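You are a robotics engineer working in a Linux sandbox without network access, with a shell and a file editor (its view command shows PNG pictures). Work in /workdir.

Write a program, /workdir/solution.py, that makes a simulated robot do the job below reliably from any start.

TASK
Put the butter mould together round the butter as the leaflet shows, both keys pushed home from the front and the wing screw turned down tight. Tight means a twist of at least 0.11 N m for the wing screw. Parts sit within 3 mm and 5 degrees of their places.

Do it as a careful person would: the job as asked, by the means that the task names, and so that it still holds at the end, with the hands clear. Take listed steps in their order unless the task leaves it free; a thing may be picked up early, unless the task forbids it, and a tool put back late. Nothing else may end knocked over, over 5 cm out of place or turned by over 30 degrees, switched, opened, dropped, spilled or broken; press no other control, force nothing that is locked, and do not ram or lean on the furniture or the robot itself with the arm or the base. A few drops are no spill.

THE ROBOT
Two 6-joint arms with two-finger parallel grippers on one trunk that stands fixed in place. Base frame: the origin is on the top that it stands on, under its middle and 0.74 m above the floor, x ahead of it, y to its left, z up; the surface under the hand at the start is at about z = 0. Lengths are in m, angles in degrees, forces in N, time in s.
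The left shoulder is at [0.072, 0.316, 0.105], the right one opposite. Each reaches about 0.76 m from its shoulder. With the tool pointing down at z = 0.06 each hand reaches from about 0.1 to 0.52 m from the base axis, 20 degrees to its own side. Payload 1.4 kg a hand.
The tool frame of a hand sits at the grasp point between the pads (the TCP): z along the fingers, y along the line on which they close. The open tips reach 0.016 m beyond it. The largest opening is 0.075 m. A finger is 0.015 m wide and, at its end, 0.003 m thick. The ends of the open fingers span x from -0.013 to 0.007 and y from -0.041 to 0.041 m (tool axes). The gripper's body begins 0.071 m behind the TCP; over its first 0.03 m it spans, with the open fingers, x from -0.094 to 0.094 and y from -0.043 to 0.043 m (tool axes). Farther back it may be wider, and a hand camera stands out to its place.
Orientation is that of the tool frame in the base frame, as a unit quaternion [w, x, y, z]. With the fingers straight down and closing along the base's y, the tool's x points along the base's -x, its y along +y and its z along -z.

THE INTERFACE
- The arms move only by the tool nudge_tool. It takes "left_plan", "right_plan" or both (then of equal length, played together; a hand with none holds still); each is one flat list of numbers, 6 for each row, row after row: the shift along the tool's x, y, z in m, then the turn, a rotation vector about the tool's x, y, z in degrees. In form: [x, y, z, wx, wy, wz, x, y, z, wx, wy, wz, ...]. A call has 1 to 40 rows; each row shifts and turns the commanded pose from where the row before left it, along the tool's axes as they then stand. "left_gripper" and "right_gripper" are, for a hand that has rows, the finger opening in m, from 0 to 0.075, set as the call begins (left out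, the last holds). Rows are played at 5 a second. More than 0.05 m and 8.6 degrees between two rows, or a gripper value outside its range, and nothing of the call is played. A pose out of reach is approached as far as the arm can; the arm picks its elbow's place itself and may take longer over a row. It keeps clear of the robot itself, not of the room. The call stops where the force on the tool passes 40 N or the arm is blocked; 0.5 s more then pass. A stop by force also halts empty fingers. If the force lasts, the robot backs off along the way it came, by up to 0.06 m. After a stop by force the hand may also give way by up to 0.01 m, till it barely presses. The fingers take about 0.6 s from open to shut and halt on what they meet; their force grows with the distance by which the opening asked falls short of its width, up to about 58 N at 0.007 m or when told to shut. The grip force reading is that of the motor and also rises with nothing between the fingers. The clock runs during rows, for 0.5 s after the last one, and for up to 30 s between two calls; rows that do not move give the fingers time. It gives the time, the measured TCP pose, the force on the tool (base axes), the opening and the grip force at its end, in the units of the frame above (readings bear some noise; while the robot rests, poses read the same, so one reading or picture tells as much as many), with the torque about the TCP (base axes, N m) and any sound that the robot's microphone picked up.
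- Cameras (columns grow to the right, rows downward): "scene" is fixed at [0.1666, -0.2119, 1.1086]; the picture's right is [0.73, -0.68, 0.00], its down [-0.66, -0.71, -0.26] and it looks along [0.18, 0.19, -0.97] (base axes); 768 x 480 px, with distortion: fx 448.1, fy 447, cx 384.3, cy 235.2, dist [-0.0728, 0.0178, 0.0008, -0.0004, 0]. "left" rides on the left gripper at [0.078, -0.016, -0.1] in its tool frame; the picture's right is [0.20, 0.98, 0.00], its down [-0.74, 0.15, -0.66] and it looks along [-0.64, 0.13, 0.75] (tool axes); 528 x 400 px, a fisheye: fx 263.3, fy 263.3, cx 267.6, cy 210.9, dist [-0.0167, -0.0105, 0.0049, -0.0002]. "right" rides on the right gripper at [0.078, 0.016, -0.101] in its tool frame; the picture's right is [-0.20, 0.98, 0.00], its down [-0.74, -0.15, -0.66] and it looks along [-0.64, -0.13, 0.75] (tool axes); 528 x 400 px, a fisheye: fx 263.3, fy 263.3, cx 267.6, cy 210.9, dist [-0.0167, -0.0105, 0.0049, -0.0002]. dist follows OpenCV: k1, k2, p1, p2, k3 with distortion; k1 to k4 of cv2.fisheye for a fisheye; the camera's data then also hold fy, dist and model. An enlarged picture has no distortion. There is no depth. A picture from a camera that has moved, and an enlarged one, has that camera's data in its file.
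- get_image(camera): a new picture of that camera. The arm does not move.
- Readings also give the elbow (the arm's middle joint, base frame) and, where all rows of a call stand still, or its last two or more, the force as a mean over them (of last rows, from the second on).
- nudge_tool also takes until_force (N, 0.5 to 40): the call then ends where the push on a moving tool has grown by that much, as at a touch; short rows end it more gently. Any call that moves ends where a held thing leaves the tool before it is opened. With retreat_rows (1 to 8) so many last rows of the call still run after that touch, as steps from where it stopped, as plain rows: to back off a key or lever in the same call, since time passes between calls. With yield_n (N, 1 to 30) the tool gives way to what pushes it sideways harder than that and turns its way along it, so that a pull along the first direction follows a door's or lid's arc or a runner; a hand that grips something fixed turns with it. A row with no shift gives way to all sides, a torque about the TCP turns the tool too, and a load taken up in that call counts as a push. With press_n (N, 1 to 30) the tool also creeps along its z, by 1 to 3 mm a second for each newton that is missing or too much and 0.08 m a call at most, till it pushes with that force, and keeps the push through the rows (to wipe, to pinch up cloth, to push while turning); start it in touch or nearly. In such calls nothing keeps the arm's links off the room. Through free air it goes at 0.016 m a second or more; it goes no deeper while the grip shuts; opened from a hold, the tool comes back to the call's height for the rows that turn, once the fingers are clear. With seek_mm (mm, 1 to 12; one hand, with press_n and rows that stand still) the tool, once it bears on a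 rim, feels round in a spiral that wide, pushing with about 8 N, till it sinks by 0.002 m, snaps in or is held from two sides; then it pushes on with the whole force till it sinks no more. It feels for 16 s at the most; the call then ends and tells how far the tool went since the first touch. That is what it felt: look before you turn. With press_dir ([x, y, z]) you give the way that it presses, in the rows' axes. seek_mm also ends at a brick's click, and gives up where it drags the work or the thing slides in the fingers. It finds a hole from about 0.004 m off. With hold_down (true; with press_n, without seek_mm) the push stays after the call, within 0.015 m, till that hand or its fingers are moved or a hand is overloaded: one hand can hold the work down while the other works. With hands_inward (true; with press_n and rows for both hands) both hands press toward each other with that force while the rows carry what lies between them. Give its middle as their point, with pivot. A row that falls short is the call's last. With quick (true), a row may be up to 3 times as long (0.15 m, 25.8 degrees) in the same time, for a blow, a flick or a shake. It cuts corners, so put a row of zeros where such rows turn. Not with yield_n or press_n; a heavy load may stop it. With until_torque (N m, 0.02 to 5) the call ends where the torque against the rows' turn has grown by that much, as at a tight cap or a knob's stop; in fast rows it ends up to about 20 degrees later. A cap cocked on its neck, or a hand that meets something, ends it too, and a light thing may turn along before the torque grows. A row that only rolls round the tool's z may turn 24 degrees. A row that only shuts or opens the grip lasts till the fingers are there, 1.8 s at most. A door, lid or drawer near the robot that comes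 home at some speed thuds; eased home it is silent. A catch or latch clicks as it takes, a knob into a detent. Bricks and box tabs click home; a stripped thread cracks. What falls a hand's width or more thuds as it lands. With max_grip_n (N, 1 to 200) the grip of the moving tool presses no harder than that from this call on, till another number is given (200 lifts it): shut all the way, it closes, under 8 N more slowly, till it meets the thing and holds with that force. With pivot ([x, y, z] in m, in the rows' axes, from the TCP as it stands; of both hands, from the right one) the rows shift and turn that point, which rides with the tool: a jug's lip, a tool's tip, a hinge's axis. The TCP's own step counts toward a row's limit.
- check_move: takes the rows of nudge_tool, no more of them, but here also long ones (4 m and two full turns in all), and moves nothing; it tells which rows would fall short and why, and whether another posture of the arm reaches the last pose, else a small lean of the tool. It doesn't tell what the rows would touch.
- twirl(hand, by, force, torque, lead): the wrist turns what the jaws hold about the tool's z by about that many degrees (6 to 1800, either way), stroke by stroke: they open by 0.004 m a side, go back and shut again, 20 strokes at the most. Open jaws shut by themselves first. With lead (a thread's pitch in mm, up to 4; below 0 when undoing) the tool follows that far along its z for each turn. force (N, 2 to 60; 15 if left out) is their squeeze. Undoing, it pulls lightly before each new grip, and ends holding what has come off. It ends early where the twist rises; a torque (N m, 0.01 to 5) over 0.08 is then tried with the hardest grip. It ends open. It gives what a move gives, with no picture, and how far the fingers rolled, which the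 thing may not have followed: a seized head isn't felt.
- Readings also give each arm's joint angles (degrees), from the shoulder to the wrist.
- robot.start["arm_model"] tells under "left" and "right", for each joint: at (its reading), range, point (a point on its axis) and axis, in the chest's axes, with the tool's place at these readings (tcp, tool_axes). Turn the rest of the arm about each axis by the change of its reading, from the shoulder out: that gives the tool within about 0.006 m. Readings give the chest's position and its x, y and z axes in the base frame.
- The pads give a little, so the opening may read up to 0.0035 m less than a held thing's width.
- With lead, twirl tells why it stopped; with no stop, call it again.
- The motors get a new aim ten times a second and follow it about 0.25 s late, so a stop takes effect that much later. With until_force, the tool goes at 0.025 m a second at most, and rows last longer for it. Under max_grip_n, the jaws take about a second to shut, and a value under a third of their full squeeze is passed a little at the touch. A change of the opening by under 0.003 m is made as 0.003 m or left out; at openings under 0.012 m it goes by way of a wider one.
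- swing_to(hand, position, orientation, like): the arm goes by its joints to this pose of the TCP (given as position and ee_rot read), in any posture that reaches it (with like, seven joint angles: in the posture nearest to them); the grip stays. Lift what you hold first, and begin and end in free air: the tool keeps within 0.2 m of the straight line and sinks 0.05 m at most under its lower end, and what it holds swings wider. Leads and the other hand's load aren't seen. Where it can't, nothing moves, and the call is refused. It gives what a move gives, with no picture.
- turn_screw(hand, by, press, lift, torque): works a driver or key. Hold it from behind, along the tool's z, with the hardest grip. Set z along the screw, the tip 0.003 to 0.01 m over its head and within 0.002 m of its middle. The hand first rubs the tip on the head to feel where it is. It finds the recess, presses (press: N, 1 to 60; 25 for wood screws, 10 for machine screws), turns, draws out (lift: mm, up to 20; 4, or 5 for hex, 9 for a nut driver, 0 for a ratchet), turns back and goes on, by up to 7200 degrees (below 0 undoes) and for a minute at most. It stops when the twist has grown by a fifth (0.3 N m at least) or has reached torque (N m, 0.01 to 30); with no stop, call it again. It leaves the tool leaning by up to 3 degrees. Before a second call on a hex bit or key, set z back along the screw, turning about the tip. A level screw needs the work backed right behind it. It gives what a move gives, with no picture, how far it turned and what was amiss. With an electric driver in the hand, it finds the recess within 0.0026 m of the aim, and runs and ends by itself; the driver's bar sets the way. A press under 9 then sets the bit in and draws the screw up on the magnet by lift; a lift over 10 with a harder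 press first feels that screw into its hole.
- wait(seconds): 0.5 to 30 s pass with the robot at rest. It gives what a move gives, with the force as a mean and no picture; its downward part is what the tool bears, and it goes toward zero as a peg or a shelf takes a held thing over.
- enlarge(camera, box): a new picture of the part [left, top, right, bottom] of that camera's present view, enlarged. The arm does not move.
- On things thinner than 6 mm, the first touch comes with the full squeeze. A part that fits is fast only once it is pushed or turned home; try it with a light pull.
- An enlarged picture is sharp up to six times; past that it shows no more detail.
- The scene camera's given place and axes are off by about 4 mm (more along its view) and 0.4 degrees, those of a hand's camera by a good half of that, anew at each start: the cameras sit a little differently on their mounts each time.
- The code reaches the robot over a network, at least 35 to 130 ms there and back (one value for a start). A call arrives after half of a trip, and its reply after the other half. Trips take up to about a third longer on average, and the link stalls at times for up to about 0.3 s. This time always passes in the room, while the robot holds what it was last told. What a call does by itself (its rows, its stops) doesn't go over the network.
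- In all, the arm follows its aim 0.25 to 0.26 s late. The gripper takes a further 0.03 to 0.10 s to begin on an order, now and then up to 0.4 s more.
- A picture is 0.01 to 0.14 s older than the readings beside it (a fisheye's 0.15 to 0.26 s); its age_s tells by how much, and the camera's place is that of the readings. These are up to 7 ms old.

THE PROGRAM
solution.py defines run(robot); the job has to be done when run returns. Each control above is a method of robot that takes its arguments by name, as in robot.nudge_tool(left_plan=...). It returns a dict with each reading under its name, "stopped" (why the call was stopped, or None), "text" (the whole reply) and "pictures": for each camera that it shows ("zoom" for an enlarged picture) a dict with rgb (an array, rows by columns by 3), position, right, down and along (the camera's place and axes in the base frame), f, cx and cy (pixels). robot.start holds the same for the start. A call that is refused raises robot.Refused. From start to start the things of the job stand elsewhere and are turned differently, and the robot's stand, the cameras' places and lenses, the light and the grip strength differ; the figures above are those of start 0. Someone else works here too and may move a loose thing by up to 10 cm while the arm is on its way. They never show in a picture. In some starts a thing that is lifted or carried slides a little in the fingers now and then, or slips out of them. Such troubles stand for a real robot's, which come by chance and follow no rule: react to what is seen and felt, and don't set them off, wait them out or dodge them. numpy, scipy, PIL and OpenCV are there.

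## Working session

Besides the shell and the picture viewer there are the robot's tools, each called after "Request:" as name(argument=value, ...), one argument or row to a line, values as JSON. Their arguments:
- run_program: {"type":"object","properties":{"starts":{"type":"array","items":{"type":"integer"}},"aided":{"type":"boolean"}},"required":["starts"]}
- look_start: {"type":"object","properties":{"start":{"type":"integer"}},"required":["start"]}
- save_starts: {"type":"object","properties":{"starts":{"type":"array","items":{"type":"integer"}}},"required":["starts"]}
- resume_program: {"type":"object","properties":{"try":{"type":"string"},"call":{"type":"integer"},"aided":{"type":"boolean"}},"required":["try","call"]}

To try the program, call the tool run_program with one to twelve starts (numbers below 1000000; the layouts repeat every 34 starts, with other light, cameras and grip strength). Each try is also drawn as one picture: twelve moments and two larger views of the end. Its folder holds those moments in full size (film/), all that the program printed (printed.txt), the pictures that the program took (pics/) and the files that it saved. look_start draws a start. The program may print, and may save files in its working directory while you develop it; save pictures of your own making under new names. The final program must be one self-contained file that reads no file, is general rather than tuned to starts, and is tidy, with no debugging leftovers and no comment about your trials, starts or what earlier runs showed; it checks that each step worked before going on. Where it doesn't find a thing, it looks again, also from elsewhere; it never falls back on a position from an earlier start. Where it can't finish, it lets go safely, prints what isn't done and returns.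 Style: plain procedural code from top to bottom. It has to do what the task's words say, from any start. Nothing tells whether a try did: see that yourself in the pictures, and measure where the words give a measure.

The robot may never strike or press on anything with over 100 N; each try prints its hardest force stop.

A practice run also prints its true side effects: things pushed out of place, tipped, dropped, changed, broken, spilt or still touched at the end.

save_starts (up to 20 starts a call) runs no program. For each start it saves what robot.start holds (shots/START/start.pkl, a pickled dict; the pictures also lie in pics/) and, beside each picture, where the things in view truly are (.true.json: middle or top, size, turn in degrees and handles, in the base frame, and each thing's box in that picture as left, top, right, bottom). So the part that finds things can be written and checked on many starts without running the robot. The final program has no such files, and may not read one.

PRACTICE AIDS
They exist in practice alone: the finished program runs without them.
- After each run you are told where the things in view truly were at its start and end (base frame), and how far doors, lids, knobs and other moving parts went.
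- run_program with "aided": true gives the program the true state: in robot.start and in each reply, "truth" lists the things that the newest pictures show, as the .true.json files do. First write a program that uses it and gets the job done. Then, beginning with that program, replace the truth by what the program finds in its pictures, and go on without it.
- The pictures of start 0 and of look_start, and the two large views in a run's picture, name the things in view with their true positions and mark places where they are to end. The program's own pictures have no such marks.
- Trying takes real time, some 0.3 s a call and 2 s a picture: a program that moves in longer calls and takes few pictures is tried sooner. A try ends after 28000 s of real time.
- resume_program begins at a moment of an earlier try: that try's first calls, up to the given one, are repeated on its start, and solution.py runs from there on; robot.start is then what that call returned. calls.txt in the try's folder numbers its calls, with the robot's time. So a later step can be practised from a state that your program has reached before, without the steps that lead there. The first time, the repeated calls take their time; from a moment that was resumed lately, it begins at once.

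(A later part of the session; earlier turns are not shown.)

Request:
run_program(
  starts=[58,63,67,97,101,66,59,34,35,37],
)

```text
start 58: the program ran to its end; ended at 1170 s after 1012 calls; force stops 0; side effects: none; picture: runs/061_start58/film.png
truly, at the start (base frame, m): mould base middle [0.429, 0.184, 0.078], turned -88.0 degrees; pattern block middle [0.567, 0.127, 0.006], turned 96.0 degrees; block of butter middle [0.44, -0.101, 0.021], turned 100.0 degrees; pressing block middle [0.181, -0.196, 0.017], turned 31.0 degrees; long side middle [0.375, 0.466, 0.037], turned -119.0 degrees; end board middle [0.306, 0.506, 0.033], turned -119.0 degrees; wooden key middle [0.299, -0.13, 0.009], turned -124.0 degrees; long side middle [0.41, 0.447, 0.037], turned -119.0 degrees; end board middle [0.341, 0.486, 0.033], turned -119.0 degrees; wooden key middle [0.283, -0.249, 0.009], turned -80.0 degrees; bridge bar middle [0.202, 0.153, 0.008], turned -107.0 degrees; wing screw middle [0.447, 0.426, 0.032], turned -119.0 degrees; drying block middle [0.377, 0.466, 0.01], turned -119.0 degrees; butter slab middle [0.423, -0.068, 0.003], turned -65.0 degrees; leaflet middle [0.662, -0.211, 0.133], turned -102.0 degrees
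truly, at the end (base frame, m): mould base middle [0.348, 0.16, 0.078], turned -98.0 degrees; pressing block middle [0.349, 0.159, 0.093], turned 81.0 degrees; end board middle [0.34, 0.106, 0.06], turned 172.0 degrees; wooden key middle [0.333, 0.062, 0.142], turned -99.0 degrees; long side middle [0.317, 0.165, 0.056], turned 81.0 degrees; end board middle [0.357, 0.215, 0.06], turned 172.0 degrees; wooden key middle [0.362, 0.26, 0.142], turned -98.0 degrees; bridge bar middle [0.348, 0.161, 0.125], turned -99.0 degrees; wing screw middle [0.348, 0.161, 0.138], turned -129.0 degrees; drying block middle [0.376, 0.466, 0.01], turned -119.0 degrees; butter slab middle [0.423, -0.068, 0.003], turned -65.0 degrees
calls 1013 real s 1908 cpu 87 rss 418

start 63: the program ran to its end; ended at 1349 s after 1262 calls; force stops 0; side effects: none; picture: runs/061_start63/film.png
truly, at the start (base frame, m): mould base middle [0.459, 0.292, 0.078], turned -161.0 degrees; pattern block middle [0.151, 0.046, 0.006], turned 44.0 degrees; block of butter middle [0.395, -0.016, 0.021], turned 166.0 degrees; pressing block middle [0.52, 0.026, 0.017], turned 137.0 degrees; long side middle [0.464, 0.56, 0.037], turned -70.0 degrees; end board middle [0.389, 0.532, 0.033], turned -70.0 degrees; wooden key middle [0.253, 0.024, 0.009], turned -76.0 degrees; long side middle [0.501, 0.574, 0.037], turned -70.0 degrees; end board middle [0.426, 0.546, 0.033], turned -70.0 degrees; wooden key middle [0.281, -0.192, 0.009], turned 98.0 degrees; bridge bar middle [0.224, 0.249, 0.008], turned 76.0 degrees; wing screw middle [0.54, 0.589, 0.032], turned -70.0 degrees; drying block middle [0.465, 0.56, 0.01], turned -70.0 degrees; butter slab middle [0.386, 0.03,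 0.003], turned -90.0 degrees; leaflet middle [0.725, 0.006, 0.133], turned -91.0 degrees
truly, at the end (base frame, m): mould base middle [0.322, 0.32, 0.078], turned 140.0 degrees; pressing block middle [0.324, 0.32, 0.093], turned 140.0 degrees; long side middle [0.302, 0.295, 0.056], turned -40.0 degrees; end board middle [0.28, 0.355, 0.06], turned -130.0 degrees; wooden key middle [0.246, 0.384, 0.142], turned 140.0 degrees; long side middle [0.343, 0.344, 0.056], turned 140.0 degrees; end board middle [0.365, 0.284, 0.06], turned 50.0 degrees; wooden key middle [0.4, 0.256, 0.142], turned 140.0 degrees; bridge bar middle [0.322, 0.319, 0.125], turned -40.0 degrees; wing screw middle [0.322, 0.319, 0.138], turned -120.0 degrees; drying block middle [0.469, 0.561, 0.01], turned -69.0 degrees
calls 1263 real s 2362 cpu 110 rss 419

start 67: the program ran to its end; ended at 1390 s after 1165 calls; force stops 0; side effects: none; picture: runs/061_start67/film.png
truly, at the start (base frame, m): mould base middle [0.593, 0.28, 0.078], turned -93.0 degrees; pattern block middle [0.136, 0.08, 0.006], turned -64.0 degrees; block of butter middle [0.358, -0.006, 0.021], turned 139.0 degrees; pressing block middle [0.392, -0.167, 0.017], turned -116.0 degrees; long side middle [0.374, 0.514, 0.037], turned -103.0 degrees; end board middle [0.296, 0.533, 0.033], turned -103.0 degrees; wooden key middle [0.217, -0.027, 0.009], turned -170.0 degrees; long side middle [0.412, 0.505, 0.037], turned -103.0 degrees; end board middle [0.335, 0.524, 0.033], turned -103.0 degrees; wooden key middle [0.234, -0.257, 0.009], turned 118.0 degrees; bridge bar middle [0.365, 0.164, 0.008], turned 24.0 degrees; wing screw middle [0.347, 0.335, 0.013], turned -179.0 degrees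; drying block middle [0.375, 0.514, 0.01], turned -103.0 degrees; leaflet middle [0.598, -0.14, 0.133], turned -91.0 degrees; butter slab middle [0.355, -0.018, 0.003], turned -93.0 degrees
truly, at the end (base frame, m): mould base middle [0.317, 0.168, 0.078], turned -163.0 degrees; pressing block middle [0.319, 0.168, 0.093], turned 17.0 degrees; end board middle [0.265, 0.151, 0.06], turned 107.0 degrees; wooden key middle [0.222, 0.139, 0.142], turned -163.0 degrees; long side middle [0.308, 0.199, 0.056], turned -163.0 degrees; end board middle [0.371, 0.185, 0.06], turned 107.0 degrees; wooden key middle [0.412, 0.2, 0.142], turned -164.0 degrees; bridge bar middle [0.317, 0.168, 0.125], turned 17.0 degrees; wing screw middle [0.317, 0.168, 0.138], turned -163.0 degrees; drying block middle [0.375, 0.514, 0.01], turned -103.0 degrees; butter slab middle [0.355, -0.018, 0.003], turned -93.0 degrees
calls 1166 real s 2208 cpu 163 rss 425

start 97: the program ran to its end; ended at 1500 s after 1302 calls; force stops 0; side effects: none; picture: runs/061_start97/film.png
truly, at the start (base frame, m): mould base middle [0.459, 0.292, 0.078], turned -161.0 degrees; pattern block middle [0.151, 0.046, 0.006], turned 44.0 degrees; block of butter middle [0.395, -0.016, 0.021], turned 166.0 degrees; pressing block middle [0.52, 0.026, 0.017], turned 137.0 degrees; long side middle [0.464, 0.56, 0.037], turned -70.0 degrees; end board middle [0.389, 0.532, 0.033], turned -70.0 degrees; wooden key middle [0.253, 0.024, 0.009], turned -76.0 degrees; long side middle [0.501, 0.574, 0.037], turned -70.0 degrees; end board middle [0.426, 0.546, 0.033], turned -70.0 degrees; wooden key middle [0.281, -0.192, 0.009], turned 98.0 degrees; bridge bar middle [0.224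, 0.249, 0.008], turned 76.0 degrees; wing screw middle [0.54, 0.589, 0.032], turned -70.0 degrees; drying block middle [0.465, 0.56, 0.01], turned -70.0 degrees; butter slab middle [0.386, 0.03, 0.003], turned -90.0 degrees; leaflet middle [0.725, 0.006, 0.133], turned -91.0 degrees
truly, at the end (base frame, m): mould base middle [0.305, 0.316, 0.078], turned 140.0 degrees; pressing block middle [0.305, 0.315, 0.093], turned 140.0 degrees; long side middle [0.285, 0.292, 0.056], turned 140.0 degrees; end board middle [0.263, 0.351, 0.06], turned -130.0 degrees; wooden key middle [0.229, 0.38, 0.142], turned 140.0 degrees; long side middle [0.326, 0.341, 0.056], turned 140.0 degrees; end board middle [0.348, 0.282, 0.06], turned 50.0 degrees; wooden key middle [0.383, 0.253, 0.142], turned 141.0 degrees; bridge bar middle [0.306, 0.316, 0.125], turned -40.0 degrees; wing screw middle [0.306, 0.316, 0.138], turned -99.0 degrees; drying block middle [0.467, 0.561, 0.01], turned -69.0 degrees
calls 1303 real s 2345 cpu 144 rss 418

start 101: the program ran to its end; ended at 1240 s after 1026 calls; force stops 0; side effects: none; picture: runs/061_start101/film.png
truly, at the start (base frame, m): mould base middle [0.593, 0.28, 0.078], turned -93.0 degrees; pattern block middle [0.136, 0.08, 0.006], turned -64.0 degrees; block of butter middle [0.358, -0.006, 0.021], turned 139.0 degrees; pressing block middle [0.392, -0.167, 0.017], turned -116.0 degrees; long side middle [0.374, 0.514, 0.037], turned -103.0 degrees; end board middle [0.296, 0.533, 0.033], turned -103.0 degrees; wooden key middle [0.217, -0.027, 0.009], turned -170.0 degrees; long side middle [0.412, 0.505, 0.037], turned -103.0 degrees; end board middle [0.335, 0.524, 0.033], turned -103.0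 degrees; wooden key middle [0.234, -0.257, 0.009], turned 118.0 degrees; bridge bar middle [0.365, 0.164, 0.008], turned 24.0 degrees; wing screw middle [0.347, 0.335, 0.013], turned -179.0 degrees; drying block middle [0.375, 0.514, 0.01], turned -103.0 degrees; leaflet middle [0.598, -0.14, 0.133], turned -91.0 degrees; butter slab middle [0.355, -0.018, 0.003], turned -93.0 degrees
truly, at the end (base frame, m): mould base middle [0.313, 0.173, 0.078], turned -163.0 degrees; pressing block middle [0.313, 0.173, 0.093], turned 17.0 degrees; long side middle [0.322, 0.142, 0.056], turned -163.0 degrees; end board middle [0.26, 0.156, 0.06], turned 108.0 degrees; wooden key middle [0.217, 0.143, 0.142], turned -163.0 degrees; long side middle [0.303, 0.203, 0.056], turned -163.0 degrees; end board middle [0.365, 0.189, 0.06], turned 107.0 degrees; wooden key middle [0.408, 0.204, 0.142], turned -160.0 degrees; bridge bar middle [0.312, 0.173, 0.125], turned 17.0 degrees; wing screw middle [0.312, 0.173, 0.138], turned 17.0 degrees; drying block middle [0.375, 0.514, 0.01], turned -103.0 degrees; butter slab middle [0.355, -0.018, 0.003], turned -93.0 degrees
calls 1027 real s 2062 cpu 93 rss 425

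start 66: the program ran to its end; ended at 1258 s after 1157 calls; force stops 0; side effects: none; picture: runs/061_start66/film.png
truly, at the start (base frame, m): mould base middle [0.454, -0.115, 0.078], turned -168.0 degrees; pattern block middle [0.182, -0.312, 0.006], turned 61.0 degrees; block of butter middle [0.387, -0.451, 0.021], turned 116.0 degrees; pressing block middle [0.494, -0.283, 0.017], turned 163.0 degrees; long side middle [0.463, 0.161, 0.037], turned -61.0 degrees; end board middle [0.393, 0.123, 0.033], turned -61.0 degrees; wooden key middle [0.249, -0.485, 0.009], turned 106.0 degrees; long side middle [0.498, 0.18, 0.037], turned -61.0 degrees; end board middle [0.428, 0.142, 0.033], turned -61.0 degrees; wooden key middle [0.3, -0.551, 0.009], turned -34.0 degrees; bridge bar middle [0.135, -0.004, 0.008], turned -74.0 degrees; wing screw middle [0.535, 0.201, 0.032], turned -61.0 degrees; butter slab middle [0.411, -0.421, 0.003], turned -107.0 degrees; drying block middle [0.464, 0.162, 0.01], turned -61.0 degrees; leaflet middle [0.691, -0.47, 0.133], turned -98.0 degrees
truly, at the end (base frame, m): mould base middle [0.292, -0.103, 0.078], turned 101.0 degrees; pressing block middle [0.293, -0.102, 0.093], turned -79.0 degrees; long side middle [0.261, -0.109, 0.056], turned -79.0 degrees; end board middle [0.281, -0.048, 0.06], turned -168.0 degrees; wooden key middle [0.273, -0.005, 0.142], turned 101.0 degrees; long side middle [0.323, -0.096, 0.056], turned -79.0 degrees; end board middle [0.303, -0.156, 0.06], turned 12.0 degrees; wooden key middle [0.313, -0.2, 0.142], turned 101.0 degrees; bridge bar middle [0.292, -0.103, 0.125], turned -79.0 degrees; wing screw middle [0.292, -0.103, 0.138], turned 149.0 degrees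; butter slab middle [0.411, -0.421, 0.003], turned -107.0 degrees; drying block middle [0.464, 0.162, 0.01], turned -61.0 degrees
calls 1158 real s 2148 cpu 111 rss 704

start 59: the program ran to its end; ended at 1177 s after 975 calls; force stops 0; side effects: mould butter broken; picture: runs/061_start59/film.png
truly, at the start (base frame, m): mould base middle [0.429, 0.193, 0.078], turned -5.0 degrees; pattern block middle [0.251, -0.082, 0.006], turned 179.0 degrees; block of butter middle [0.397, -0.017, 0.021], turned -91.0 degrees; pressing block middle [0.476, -0.181, 0.017], turned 97.0 degrees; long side middle [0.324, 0.455, 0.037], turned -58.0 degrees; end board middle [0.256, 0.412, 0.033], turned -58.0 degrees; wooden key middle [0.279, -0.154, 0.009], turned -86.0 degrees; long side middle [0.358, 0.477, 0.037], turned -58.0 degrees; end board middle [0.29, 0.434, 0.033], turned -58.0 degrees; wooden key middle [0.398, -0.121, 0.009], turned -48.0 degrees; bridge bar middle [0.173, 0.122, 0.008], turned -92.0 degrees; wing screw middle [0.393, 0.499, 0.032], turned -58.0 degrees; drying block middle [0.325, 0.456, 0.01], turned -58.0 degrees; butter slab middle [0.412, 0.023, 0.003], turned -94.0 degrees; leaflet middle [0.703, -0.013, 0.133], turned -86.0 degrees
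truly, at the end (base frame, m): mould base middle [0.222, 0.14, 0.078], turned 84.0 degrees; pressing block middle [0.222, 0.14, 0.093], turned 84.0 degrees; long side middle [0.191, 0.144, 0.056], turned 84.0 degrees; end board middle [0.228, 0.195, 0.06], turned 174.0 degrees; wooden key middle [0.234, 0.239, 0.142], turned 84.0 degrees; end board middle [0.216, 0.085, 0.06], turned 174.0 degrees; wooden key middle [0.213, 0.04, 0.142], turned 84.0 degrees; bridge bar middle [0.222, 0.14, 0.125], turned -96.0 degrees; wing screw middle [0.222, 0.14, 0.138], turned -126.0 degrees; drying block middle [0.325, 0.456, 0.01], turned -58.0 degrees
calls 976 real s 1970 cpu 86 rss 425

start 34: the program ran to its end; ended at 1351 s after 1129 calls; force stops 0; side effects: none; picture: runs/061_start34/film.png
truly, at the start (base frame, m): mould base middle [0.442, 0.229, 0.078], turned 38.0 degrees; pattern block middle [0.179, 0.032, 0.006], turned 130.0 degrees; block of butter middle [0.463, -0.05, 0.021], turned 118.0 degrees; pressing block middle [0.407, -0.219, 0.017], turned 86.0 degrees; long side middle [0.389, 0.564, 0.037], turned -96.0 degrees; end board middle [0.309, 0.572, 0.033], turned -96.0 degrees; wooden key middle [0.324, -0.008, 0.009], turned -73.0 degrees; long side middle [0.428, 0.559, 0.037], turned -96.0 degrees; end board middle [0.349, 0.568, 0.033], turned -96.0 degrees; wooden key middle [0.219, -0.133, 0.009], turned 38.0 degrees; bridge bar middle [0.205, 0.262, 0.008], turned 66.0 degrees; wing screw middle [0.47, 0.554, 0.032], turned -96.0 degrees; drying block middle [0.39, 0.563, 0.01], turned -96.0 degrees; butter slab middle [0.458, -0.005, 0.003], turned -85.0 degrees; leaflet middle [0.706, -0.109, 0.133],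 turned -90.0 degrees
truly, at the end (base frame, m): mould base middle [0.373, 0.227, 0.078], turned 57.0 degrees; block of butter middle [0.374, 0.228, 0.06], turned -123.0 degrees; pressing block middle [0.374, 0.228, 0.093], turned 57.0 degrees; long side middle [0.346, 0.244, 0.056], turned -123.0 degrees; end board middle [0.403, 0.274, 0.06], turned 147.0 degrees; wooden key middle [0.428, 0.312, 0.142], turned 57.0 degrees; long side middle [0.4, 0.21, 0.056], turned 57.0 degrees; end board middle [0.343, 0.18, 0.06], turned 147.0 degrees; wooden key middle [0.319, 0.143, 0.142], turned 57.0 degrees; bridge bar middle [0.373, 0.228, 0.125], turned -123.0 degrees; wing screw middle [0.373, 0.228, 0.138], turned -93.0 degrees; drying block middle [0.39, 0.563, 0.01], turned -96.0 degrees
calls 1130 real s 2207 cpu 100 rss 416

start 35: the program ran to its end; ended at 1312 s after 1097 calls; force stops 0; side effects: none; picture: runs/061_start35/film.png
truly, at the start (base frame, m): mould base middle [0.418, 0.166, 0.078], turned -81.0 degrees; pattern block middle [0.217, -0.008, 0.006], turned 123.0 degrees; block of butter middle [0.484, -0.076, 0.021], turned -95.0 degrees; pressing block middle [0.401, -0.253, 0.017], turned 21.0 degrees; long side middle [0.395, 0.463, 0.037], turned -93.0 degrees; end board middle [0.316, 0.467, 0.033], turned -93.0 degrees; wooden key middle [0.275, -0.137, 0.009], turned -126.0 degrees; long side middle [0.435, 0.46, 0.037], turned -93.0 degrees; end board middle [0.355, 0.465, 0.033], turned -93.0 degrees; wooden key middle [0.276, -0.322, 0.009], turned 69.0 degrees; bridge bar middle [0.578, 0.242, 0.008], turned 77.0 degrees; wing screw middle [0.477, 0.458, 0.032], turned -93.0 degrees; drying block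 middle [0.397, 0.463, 0.01], turned -93.0 degrees; butter slab middle [0.484, -0.076, 0.003], turned -95.0 degrees; leaflet middle [0.67, -0.143, 0.133], turned -90.0 degrees
truly, at the end (base frame, m): mould base middle [0.299, 0.189, 0.078], turned -67.0 degrees; block of butter middle [0.297, 0.189, 0.06], turned -68.0 degrees; pressing block middle [0.299, 0.189, 0.093], turned 112.0 degrees; end board middle [0.319, 0.138, 0.06], turned -157.0 degrees; wooden key middle [0.335, 0.096, 0.142], turned -68.0 degrees; long side middle [0.269, 0.177, 0.056], turned 112.0 degrees; end board middle [0.278, 0.24, 0.06], turned -158.0 degrees; wooden key middle [0.259, 0.281, 0.142], turned -67.0 degrees; bridge bar middle [0.299, 0.189, 0.125], turned -68.0 degrees; wing screw middle [0.299, 0.189, 0.138], turned -128.0 degrees; drying block middle [0.396, 0.462, 0.01], turned -94.0 degrees
calls 1098 real s 2140 cpu 172 rss 416

start 37: the program ran to its end; ended at 1389 s after 1187 calls; force stops 0; side effects: none; picture: runs/061_start37/film.png
truly, at the start (base frame, m): mould base middle [0.427, 0.103, 0.078], turned -163.0 degrees; pattern block middle [0.514, -0.143, 0.006], turned -89.0 degrees; block of butter middle [0.339, -0.143, 0.021], turned 94.0 degrees; pressing block middle [0.441, -0.317, 0.017], turned 161.0 degrees; long side middle [0.452, 0.367, 0.037], turned -84.0 degrees; end board middle [0.372, 0.359, 0.033], turned -84.0 degrees; wooden key middle [0.182, -0.159, 0.009], turned -92.0 degrees; long side middle [0.491, 0.371, 0.037], turned -84.0 degrees; end board middle [0.412, 0.363, 0.033], turned -84.0 degrees; wooden key middle [0.318, -0.362, 0.009], turned 80.0 degrees; bridge bar middle [0.137, 0.028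, 0.008], turned -69.0 degrees; wing screw middle [0.533, 0.376, 0.032], turned -84.0 degrees; drying block middle [0.453, 0.367, 0.01], turned -84.0 degrees; butter slab middle [0.348, -0.097, 0.003], turned -88.0 degrees; leaflet middle [0.697, -0.275, 0.133], turned -91.0 degrees
truly, at the end (base frame, m): mould base middle [0.276, 0.139, 0.078], turned 109.0 degrees; pressing block middle [0.276, 0.138, 0.093], turned -72.0 degrees; long side middle [0.246, 0.128, 0.056], turned 109.0 degrees; end board middle [0.258, 0.191, 0.06], turned -162.0 degrees; wooden key middle [0.245, 0.234, 0.142], turned 109.0 degrees; long side middle [0.307, 0.149, 0.056], turned 109.0 degrees; end board middle [0.294, 0.087, 0.06], turned -161.0 degrees; wooden key middle [0.309, 0.045, 0.142], turned 108.0 degrees; bridge bar middle [0.276, 0.139, 0.125], turned -72.0 degrees; wing screw middle [0.276, 0.139, 0.138], turned -132.0 degrees; drying block middle [0.453, 0.367, 0.01], turned -84.0 degrees; butter slab middle [0.348, -0.097, 0.003], turned -88.0 degrees
calls 1188 real s 2136 cpu 126 rss 427
```

```bash
cd /workdir; sed -n '/STEP butter/,/STEP back side/p' runs/061_start59/trace.txt | cut -c1-170; for s in 58 63 67 97 101 66 59 34 35 37; do echo == $s; grep "TROUBLE\|push \|hand_over\|straighten\|fallen_near" runs/061_start$s/trace.txt | cut -c1-130; done; cat w/t80.py
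```

```text
 126 STEP butter
 126 pick left butter (397.5,-16.0,5.0,-91.1) grip [-13.   0.  31.] tilt -3 lean 0  up [0. 0. 1.]
 130   look l butter m0.85/261 w0.80 shift [-1.4  1.  -0.8]
 133   look l butter m0.85/279 w0.81 shift [ 0.1 -0.6 -0.2]
 135   gap 45.4 14.0
 140   look l | load m0.84/209 slip [-2.3  0.2 -1.2] [ 0.   1.3 -0.2]
 140 insert butter
 144   look l base m0.84/564 w0.83 shift [-1.7 -4.6 -1.4] | load m0.84/205 off [  1.3   4.3 123.7] [ 4.  -2.4  0.5]
 148   look l base m0.86/932 w0.85 shift [-1.7 -4.2 -1.5] | load m0.81/205 off [-1.6  3.  19.7] [-0.1  0.8  0. ]
 151   look l base m0.86/953 w0.85 shift [ 1.  -0.7 -0.2] | load m0.81/205 off [ 1.  -0.1 24.2] [-0.  -0.1  0.1]
 155   look l base m0.85/713 w0.84 shift [ 1.  -0.5 -0.2] | load m0.82/208 off [-0.  -0.8  4.4] [-0.1  0.6 -0.2]
 158   look l base m0.84/677 w0.83 shift [ 0.7 -1.   0. ] | load m0.80/206 off [-0.5  0.2  3.5] [-0.2  0.1 -0. ]
 159   feed [ 0.8 -0.7 -0.9]
 161   look l base m0.84/717 w0.83 shift [ 1.  -0.5  0.1] | load m0.81/210 off [ 0.1 -0.4 -0. ] [-0.2  0.5  0.3]
 164   opened 72
 166   look l butter m0.64/262 w0.73 shift [ 1.6  1.2 -0.3] at (0.2,-1.6,43.9,-179.8)
 166   seat [0.32 1.8  0.  ]
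 166 STEP back side
== 58
== 63
== 67
 523 TROUBLE play the left arm stopped: stopped in row 10 (left hand): the held thing left the tool; the commanded pose is now the
 544   fallen_near bar [282. 281.  25.] 0.13 (283.6,318.0,15.0,-134.3) [-0.  0. -1.] m0.93/922 gain 0.58
 558   fallen_near bar [284. 318.   7.] 0.14 (279.8,319.4,6.6,45.7) [0.01 0.04 1.  ] m0.93/946 gain 0.59
 570   fallen_near screw [352. 333.  25.] 0.13 (451.0,290.2,17.5,-136.5) [-0.03  0.97 -0.24] m0.87/356 gain 0.44
 582   fallen_near screw [433. 309.  11.] 0.05 (455.5,289.2,18.3,-136.6) [-0.01  0.97 -0.25] m0.81/763 gain 0.40
== 97
 275 TROUBLE check_seat the back side does not sit in its place
 668 TROUBLE pick the key is not where it was
 686   fallen_near key [240.  34.  25.] 0.13 (272.3,-31.3,6.1,-59.1) [ 0.06 -0.    1.  ] m0.88/281 gain 0.40
 700   fallen_near key [272. -31.  15.] 0.04 (272.6,-30.2,8.7,-59.7) [ 0.01 -0.03  1.  ] m0.86/632 gain 0.44
 927 TROUBLE tighten the wing screw binds before it is down
 965 TROUBLE tighten the wing screw binds before it is down
== 101
== 66
== 59
== 34
== 35
 450 TROUBLE pick the bar is not where it was
 464   fallen_near bar [588. 227.  25.] 0.13 (584.9,225.2,1.3,-105.7) [-0.    0.01  1.  ] m0.95/954 gain 0.58
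 476   fallen_near bar [585. 225.   9.] 0.14 (585.4,225.7,14.8,74.4) [ 0.    0.02 -1.  ] m0.95/919 gain 0.58
 476 push bar (585.5,225.6,0.0,74.4)
 502   fallen_near bar [558. 234.  25.] 0.13 (557.6,232.9,0.4,72.6) [ 0.   -0.01  1.  ] m0.96/825 gain 0.60
 514   fallen_near bar [557. 233.   8.] 0.14 (558.3,235.5,16.7,72.6) [ 0.    0.01 -1.  ] m0.96/819 gain 0.59
== 37
 110 TROUBLE pick the pattern is not where it was
 128   fallen_near pattern [471.  24.  25.] 0.13 (499.7,-17.7,2.3,-150.3) [ 0.01 -0.04  1.  ] m0.87/372 gain 0.52
 142   fallen_near pattern [500. -18.   8.] 0.07 (500.8,-15.6,0.9,-150.5) [0.01 0.03 1.  ] m0.93/1970 gain 0.52
 428 TROUBLE check_seat the front side does not sit in its place
exec(open('/workdir/w/env.py').read())
import glob
for d in sorted(glob.glob('/workdir/runs/'+sys.argv[1]+'_start*')):
    run=d.split('/')[-1]
    try: log=load(run)
    except Exception as e: continue
    for k,(n,kw,r,t) in enumerate(log):
        if n=='nudge_tool' and kw.get('max_grip_n',200)<20 and not isinstance(r,str):
            h='left' if 'left_plan' in kw else 'right'
            out=[]
            for j in range(k,min(k+40,len(log))):
                n2,kw2,r2,_=log[j]
                if n2!='nudge_tool' or isinstance(r2,str) or h+'_plan' not in kw2: continue
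                if j>k and kw2.get(h+'_gripper'): break
                out.append(f"{r2[h+'_finger_gap']*1000:.1f}/{r2[h+'_gripper_force']}")
            print(run,k,h[0],'dt',round(r['t']-log[k-1][2]['t'],1) if 't' in log[k-1][2] else '',' '.join(out[:6]),'...',out[-1])
```

```bash
cd /workdir; ls; ls s; wc -l s/*; python3 w/t80.py 061; python3 w/t80.py 060
```

```text
__pycache__
mk
mkr
pics
runs
s
s_031
s_036
s_040
s_044
s_045
s_053
s_056
s_059
s_061
shots
sl
solution.py
start0
tr
w
a_geo.py
b_shapes.py
c_vision.py
d_find.py
d_tumbled.py
e_clear.py
f_arm.py
g_survey.py
h_look.py
i_plan.py
j_moves.py
k_recover.py
y_run.py
z_log.py
   135 s/a_geo.py
   167 s/b_shapes.py
   253 s/c_vision.py
   133 s/d_find.py
    81 s/d_tumbled.py
   180 s/e_clear.py
   240 s/f_arm.py
   163 s/g_survey.py
   191 s/h_look.py
   327 s/i_plan.py
   578 s/j_moves.py
   190 s/k_recover.py
    44 s/y_run.py
   123 s/z_log.py
  2805 total
061_start101 160 l dt 2.5 47.7/4.9 47.7/4.6 47.7/4.9 47.7/4.6 47.7/4.3 47.7/4.5 ... 47.7/4.9
061_start34 118 l dt 2.2 48.5/3.1 48.5/2.8 48.5/2.3 48.5/2.7 48.5/2.6 48.5/2.4 ... 48.5/2.6
061_start34 142 l dt 2.3 48.4/3.2 48.4/3.1 48.4/3.0 48.4/3.1 48.4/3.2 48.4/3.4 ... 48.4/3.2
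061_start35 118 l dt 2.2 50.7/3.3 49.6/5.1 46.2/5.6 46.2/6.8 46.2/7.5 46.2/7.2 ... 46.2/6.9
061_start35 141 l dt 2.4 47.9/2.7 45.6/17.5 45.9/6.7 45.9/6.8 45.9/6.5 45.9/6.2 ... 45.9/7.1
061_start37 254 r dt 2.4 48.1/4.6 48.1/4.1 48.1/4.8 48.1/4.6 48.1/4.3 48.1/4.1 ... 48.1/4.3
061_start37 285 l dt 2.4 47.8/4.6 47.8/4.6 47.8/5.4 47.8/4.9 47.8/4.6 47.8/4.1 ... 47.8/4.4
061_start58 129 r dt 2.4 47.9/4.5 47.9/5.1 47.9/4.6 47.9/4.4 47.9/4.8 47.9/4.3 ... 47.9/4.1
061_start58 167 l dt 2.5 48.6/2.7 48.6/2.9 48.6/2.8 48.6/3.0 48.6/3.1 48.6/2.5 ... 48.6/3.0
061_start59 135 l dt 3.3 45.4/14.0 42.8/7.8 42.8/7.9 42.8/7.7 42.8/7.8 42.8/7.8 ... 42.8/7.6
061_start63 172 l dt 2.4 47.9/5.0 47.9/4.3 47.9/4.0 47.9/4.5 47.9/4.2 47.9/3.9 ... 47.9/4.7
061_start66 133 r dt 2.3 47.8/4.9 47.8/4.4 47.8/4.1 47.8/4.8 47.8/4.3 47.8/4.5 ... 47.8/4.1
061_start67 169 l dt 2.4 47.9/4.0 47.9/3.9 47.9/4.3 47.9/4.9 47.9/4.4 47.9/3.7 ... 47.9/4.4
061_start97 186 l dt 2.4 47.9/4.8 47.9/4.2 47.9/4.3 47.9/4.3 47.9/4.4 47.9/4.3 ... 47.9/4.1
060_start25 135 l dt 2.4 47.9/4.5 47.9/4.3 47.9/4.1 47.9/4.5 47.9/5.0 47.9/4.2 ... 47.9/4.0
060_start26 138 l dt 2.4 47.8/4.3 47.8/3.6 47.8/4.0 47.8/4.4 47.8/4.3 47.8/4.3 ... 47.8/4.5
060_start27 151 r dt 2.2 48.7/2.1 45.5/1.6 46.1/8.3 46.1/7.8 46.1/8.0 46.1/7.6 ... 46.4/7.0
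060_start27 176 l dt 2.6 47.6/3.3 47.6/3.1 47.6/2.8 47.6/3.0 47.6/3.3 47.6/3.6 ... 47.6/2.7
060_start28 136 r dt 2.4 47.8/4.1 47.8/4.2 47.8/4.4 47.8/3.7 47.8/4.0 47.8/4.5 ... 47.8/4.1
060_start28 170 l dt 2.4 48.0/4.7 47.8/4.2 47.8/4.2 47.8/4.3 47.8/4.4 47.8/3.9 ... 47.8/4.2
060_start29 198 l dt 2.4 47.9/4.0 47.9/4.4 47.9/4.1 35.7/0.0 0.0/0.1 ... 0.0/0.1
060_start29 246 l dt 2.4 47.9/4.3 47.9/4.5 47.9/4.8 47.9/4.5 47.9/4.6 47.9/3.9 ... 47.9/4.5
060_start30 173 l dt 2.2 48.6/2.9 48.6/2.7 48.6/2.1 48.6/3.0 48.6/2.5 48.6/2.2 ... 48.6/2.4
060_start31 158 r dt 2.4 47.9/4.8 47.9/4.7 47.9/4.6 47.9/4.7 47.9/4.1 47.9/4.4 ... 47.9/4.3
060_start31 189 l dt 2.4 47.9/4.4 47.9/4.5 47.9/4.5 47.9/4.4 47.9/4.5 47.9/4.8 ... 47.9/3.7
060_start32 133 r dt 2.4 48.0/4.2 47.8/4.3 47.8/4.4 47.8/4.8 47.8/4.6 47.8/4.4 ... 47.8/4.8
```

```bash
cd /workdir; cat w/t80.py; grep -n -i "butter\|gentle\|max_grip" s/*.py | head -80
```

```text
exec(open('/workdir/w/env.py').read())
import glob
for d in sorted(glob.glob('/workdir/runs/'+sys.argv[1]+'_start*')):
    run=d.split('/')[-1]
    try: log=load(run)
    except Exception as e: continue
    for k,(n,kw,r,t) in enumerate(log):
        if n=='nudge_tool' and kw.get('max_grip_n',200)<20 and not isinstance(r,str):
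            h='left' if 'left_plan' in kw else 'right'
            out=[]
            for j in range(k,min(k+40,len(log))):
                n2,kw2,r2,_=log[j]
                if n2!='nudge_tool' or isinstance(r2,str) or h+'_plan' not in kw2: continue
                if j>k and kw2.get(h+'_gripper'): break
                out.append(f"{r2[h+'_finger_gap']*1000:.1f}/{r2[h+'_gripper_force']}")
            print(run,k,h[0],'dt',round(r['t']-log[k-1][2]['t'],1) if 't' in log[k-1][2] else '',' '.join(out[:6]),'...',out[-1])
s/b_shapes.py:146:    'butter': shape('butter', [prism(rect(95.6, 50.8), 0, 32.2, bevel=3.2)]),
s/c_vision.py:9:    'butter': ((0.29, 0.70, 0.60), (0.07, 0.11, 0.25)),
s/c_vision.py:57:    """A picture in which butter stands out from all else, whatever the shadows."""
s/c_vision.py:63:def image_of(view, butter):
s/c_vision.py:64:    return yellowness(view) if butter else tone(view)
s/c_vision.py:90:def edge_maps(view, blur, butter):
s/c_vision.py:92:    if (blur, butter) not in view:
s/c_vision.py:93:        smooth = cv2.GaussianBlur(image_of(view, butter), (0, 0), 1.0)
s/c_vision.py:95:        xx, xy, yy = (g if butter else cv2.transform(g, np.ones((1, 3))) for g in (gx * gx, gx * gy, gy * gy))
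s/c_vision.py:99:        view[blur, butter] = np.array([cv2.GaussianBlur(m, (0, 0), 0.5 + blur / 3) for m in maps])
s/c_vision.py:100:    return view[blur, butter]
s/c_vision.py:154:    i = np.flatnonzero(spaced & (rim | ~(body['smooth'] | (body['colour'] == 'butter'))) & ~too_fine & in_picture(view, uv))
s/c_vision.py:159:                butter=thing['kind'] == 'butter', motion=np.concatenate([slope, np.cross(points[:, None], slope)], -1))
s/c_vision.py:216:        return np.concatenate([edge_support(edge_maps(view, 3, t['butter']), t['uv'], t['normals']) - 0.3 for t in terms] + [[]])
s/c_vision.py:229:        score = sum(edge_support(edge_maps(t['view'], blur, t['butter']), t['uv'] + np.moveaxis(t['slope'] @ tries.T, 2, 0), t['normals']).sum(1) for t in terms)
s/c_vision.py:239:        image = image_of(term['view'], term['butter'])
s/c_vision.py:246:            spread = np.hypot(min(tolerance, term['thing'].get('leash', tolerance)), (0.4 if term['butter'] else 0.15) * MM * term['scale'])
s/d_find.py:19:    return shift(-(low[0] + high[0]) / 2, -(low[1] + high[1]) / 2, SHAPES['slab']['high'][2] * (kind == 'butter') - low[2]) @ attitude
s/d_find.py:39:    return c[own] + {'wood': 0.6 * c['walnut'], 'walnut': 0.4 * c['wood'], 'butter': 0.2 * c['wood'], 'white': 0.3 * c['wood']}[own]
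s/d_find.py:72:    free = distance(obstacles([thing for thing in scene if {thing['kind'], kind} != {'butter', 'slab'}]), places) > 0.012
s/e_clear.py:37:WALLS['butter'] = np.array([walls_of(prism(rect(95, 50), 0, 35.5))])
s/e_clear.py:117:FIRM, GENTLE = 200, 4
s/e_clear.py:121:    'butter': part_type(50, 72, GENTLE, (0, grips_at([(0, 23)], TILTS)), (0.15, grips_at([(0, 28)], TILTS)), (0.3, grips_at([(9, 32), (13, 31)], (0, -3))),
s/e_clear.py:147:    'butter': (),
s/e_clear.py:170:    step('butter', 'butter', (0, 0, 43.9, 0), (0, 0, 25), (0, 0, 4), (-1.5, -1.5), (3, 3)),
s/g_survey.py:7:LARGER = ('base', 'full rack', 'bar', 'butter', 'pattern', 'press')
s/g_survey.py:11:    ('pattern', 'x', [180]), ('butter', 'x', []), ('side', 'x', [90, -90]), ('end', 'x', [90, -90]), ('press', 'x', [118, -118, 180]),
s/g_survey.py:20:        arm['load'].update(pose=tool(hand) @ arm['held'], squeezed=min(1, arm['gap'] / 0.05) if arm['load']['kind'] == 'butter' else 1)
s/g_survey.py:130:    if thing['kind'] == 'butter':
s/h_look.py:15:    """The thing's play about its middle; butter and keys that lie flat stay so."""
s/h_look.py:16:    lift = 0 if thing['kind'] in ('butter', 'key') and thing['pose'][2, 2] > 0.9999 else 1
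s/h_look.py:45:    tries = dict(butter=[UPRIGHT], key=[UPRIGHT], screw=turn('z', np.arange(-90, 90, 15) * DEG)).get(thing['kind'], shift(z=np.array((0, 0.008, 0.016))))
s/i_plan.py:76:    """Poses where the part can be set down for a while, and how welcome each is; butter stays on its slab or the pattern block if it can."""
s/i_plan.py:83:    if part['kind'] == 'butter':
s/i_plan.py:260:                if kind in ('pattern', 'butter'):
s/i_plan.py:276:    return [thing for thing in standing() if thing['kind'] in PARTS and thing['kind'] != 'butter' and 'on' not in thing]
s/j_moves.py:9:        play(hand, [ARMS[hand]['aim']], 0, max_grip_n=force)
s/j_moves.py:85:    loose = 1.5 * ('on' in part or part['kind'] == 'butter' or part['pose'][2, 2] < 0.99)
s/j_moves.py:90:    if ARMS[hand]['grip']['force'] == GENTLE:
s/j_moves.py:194:    if takeable(part, part['pose']) > 0 or part['kind'] == 'butter':
s/j_moves.py:242:    wriggles = 0 if bear or ARMS[hand]['load']['kind'] == 'butter' else 2
s/k_recover.py:5:WANTED = {'base': 1, 'rack': 1, 'pattern': 1, 'butter': 1, 'press': 1, 'bar': 1, 'key': 2, 'screw': 1}
s/k_recover.py:78:    if part['kind'] in ('bar', 'butter') and pose[2, 2] < 0:
s/k_recover.py:85:    height = points[:, 2].min() - SHAPES['slab']['high'][2] * (part['kind'] == 'butter')
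```

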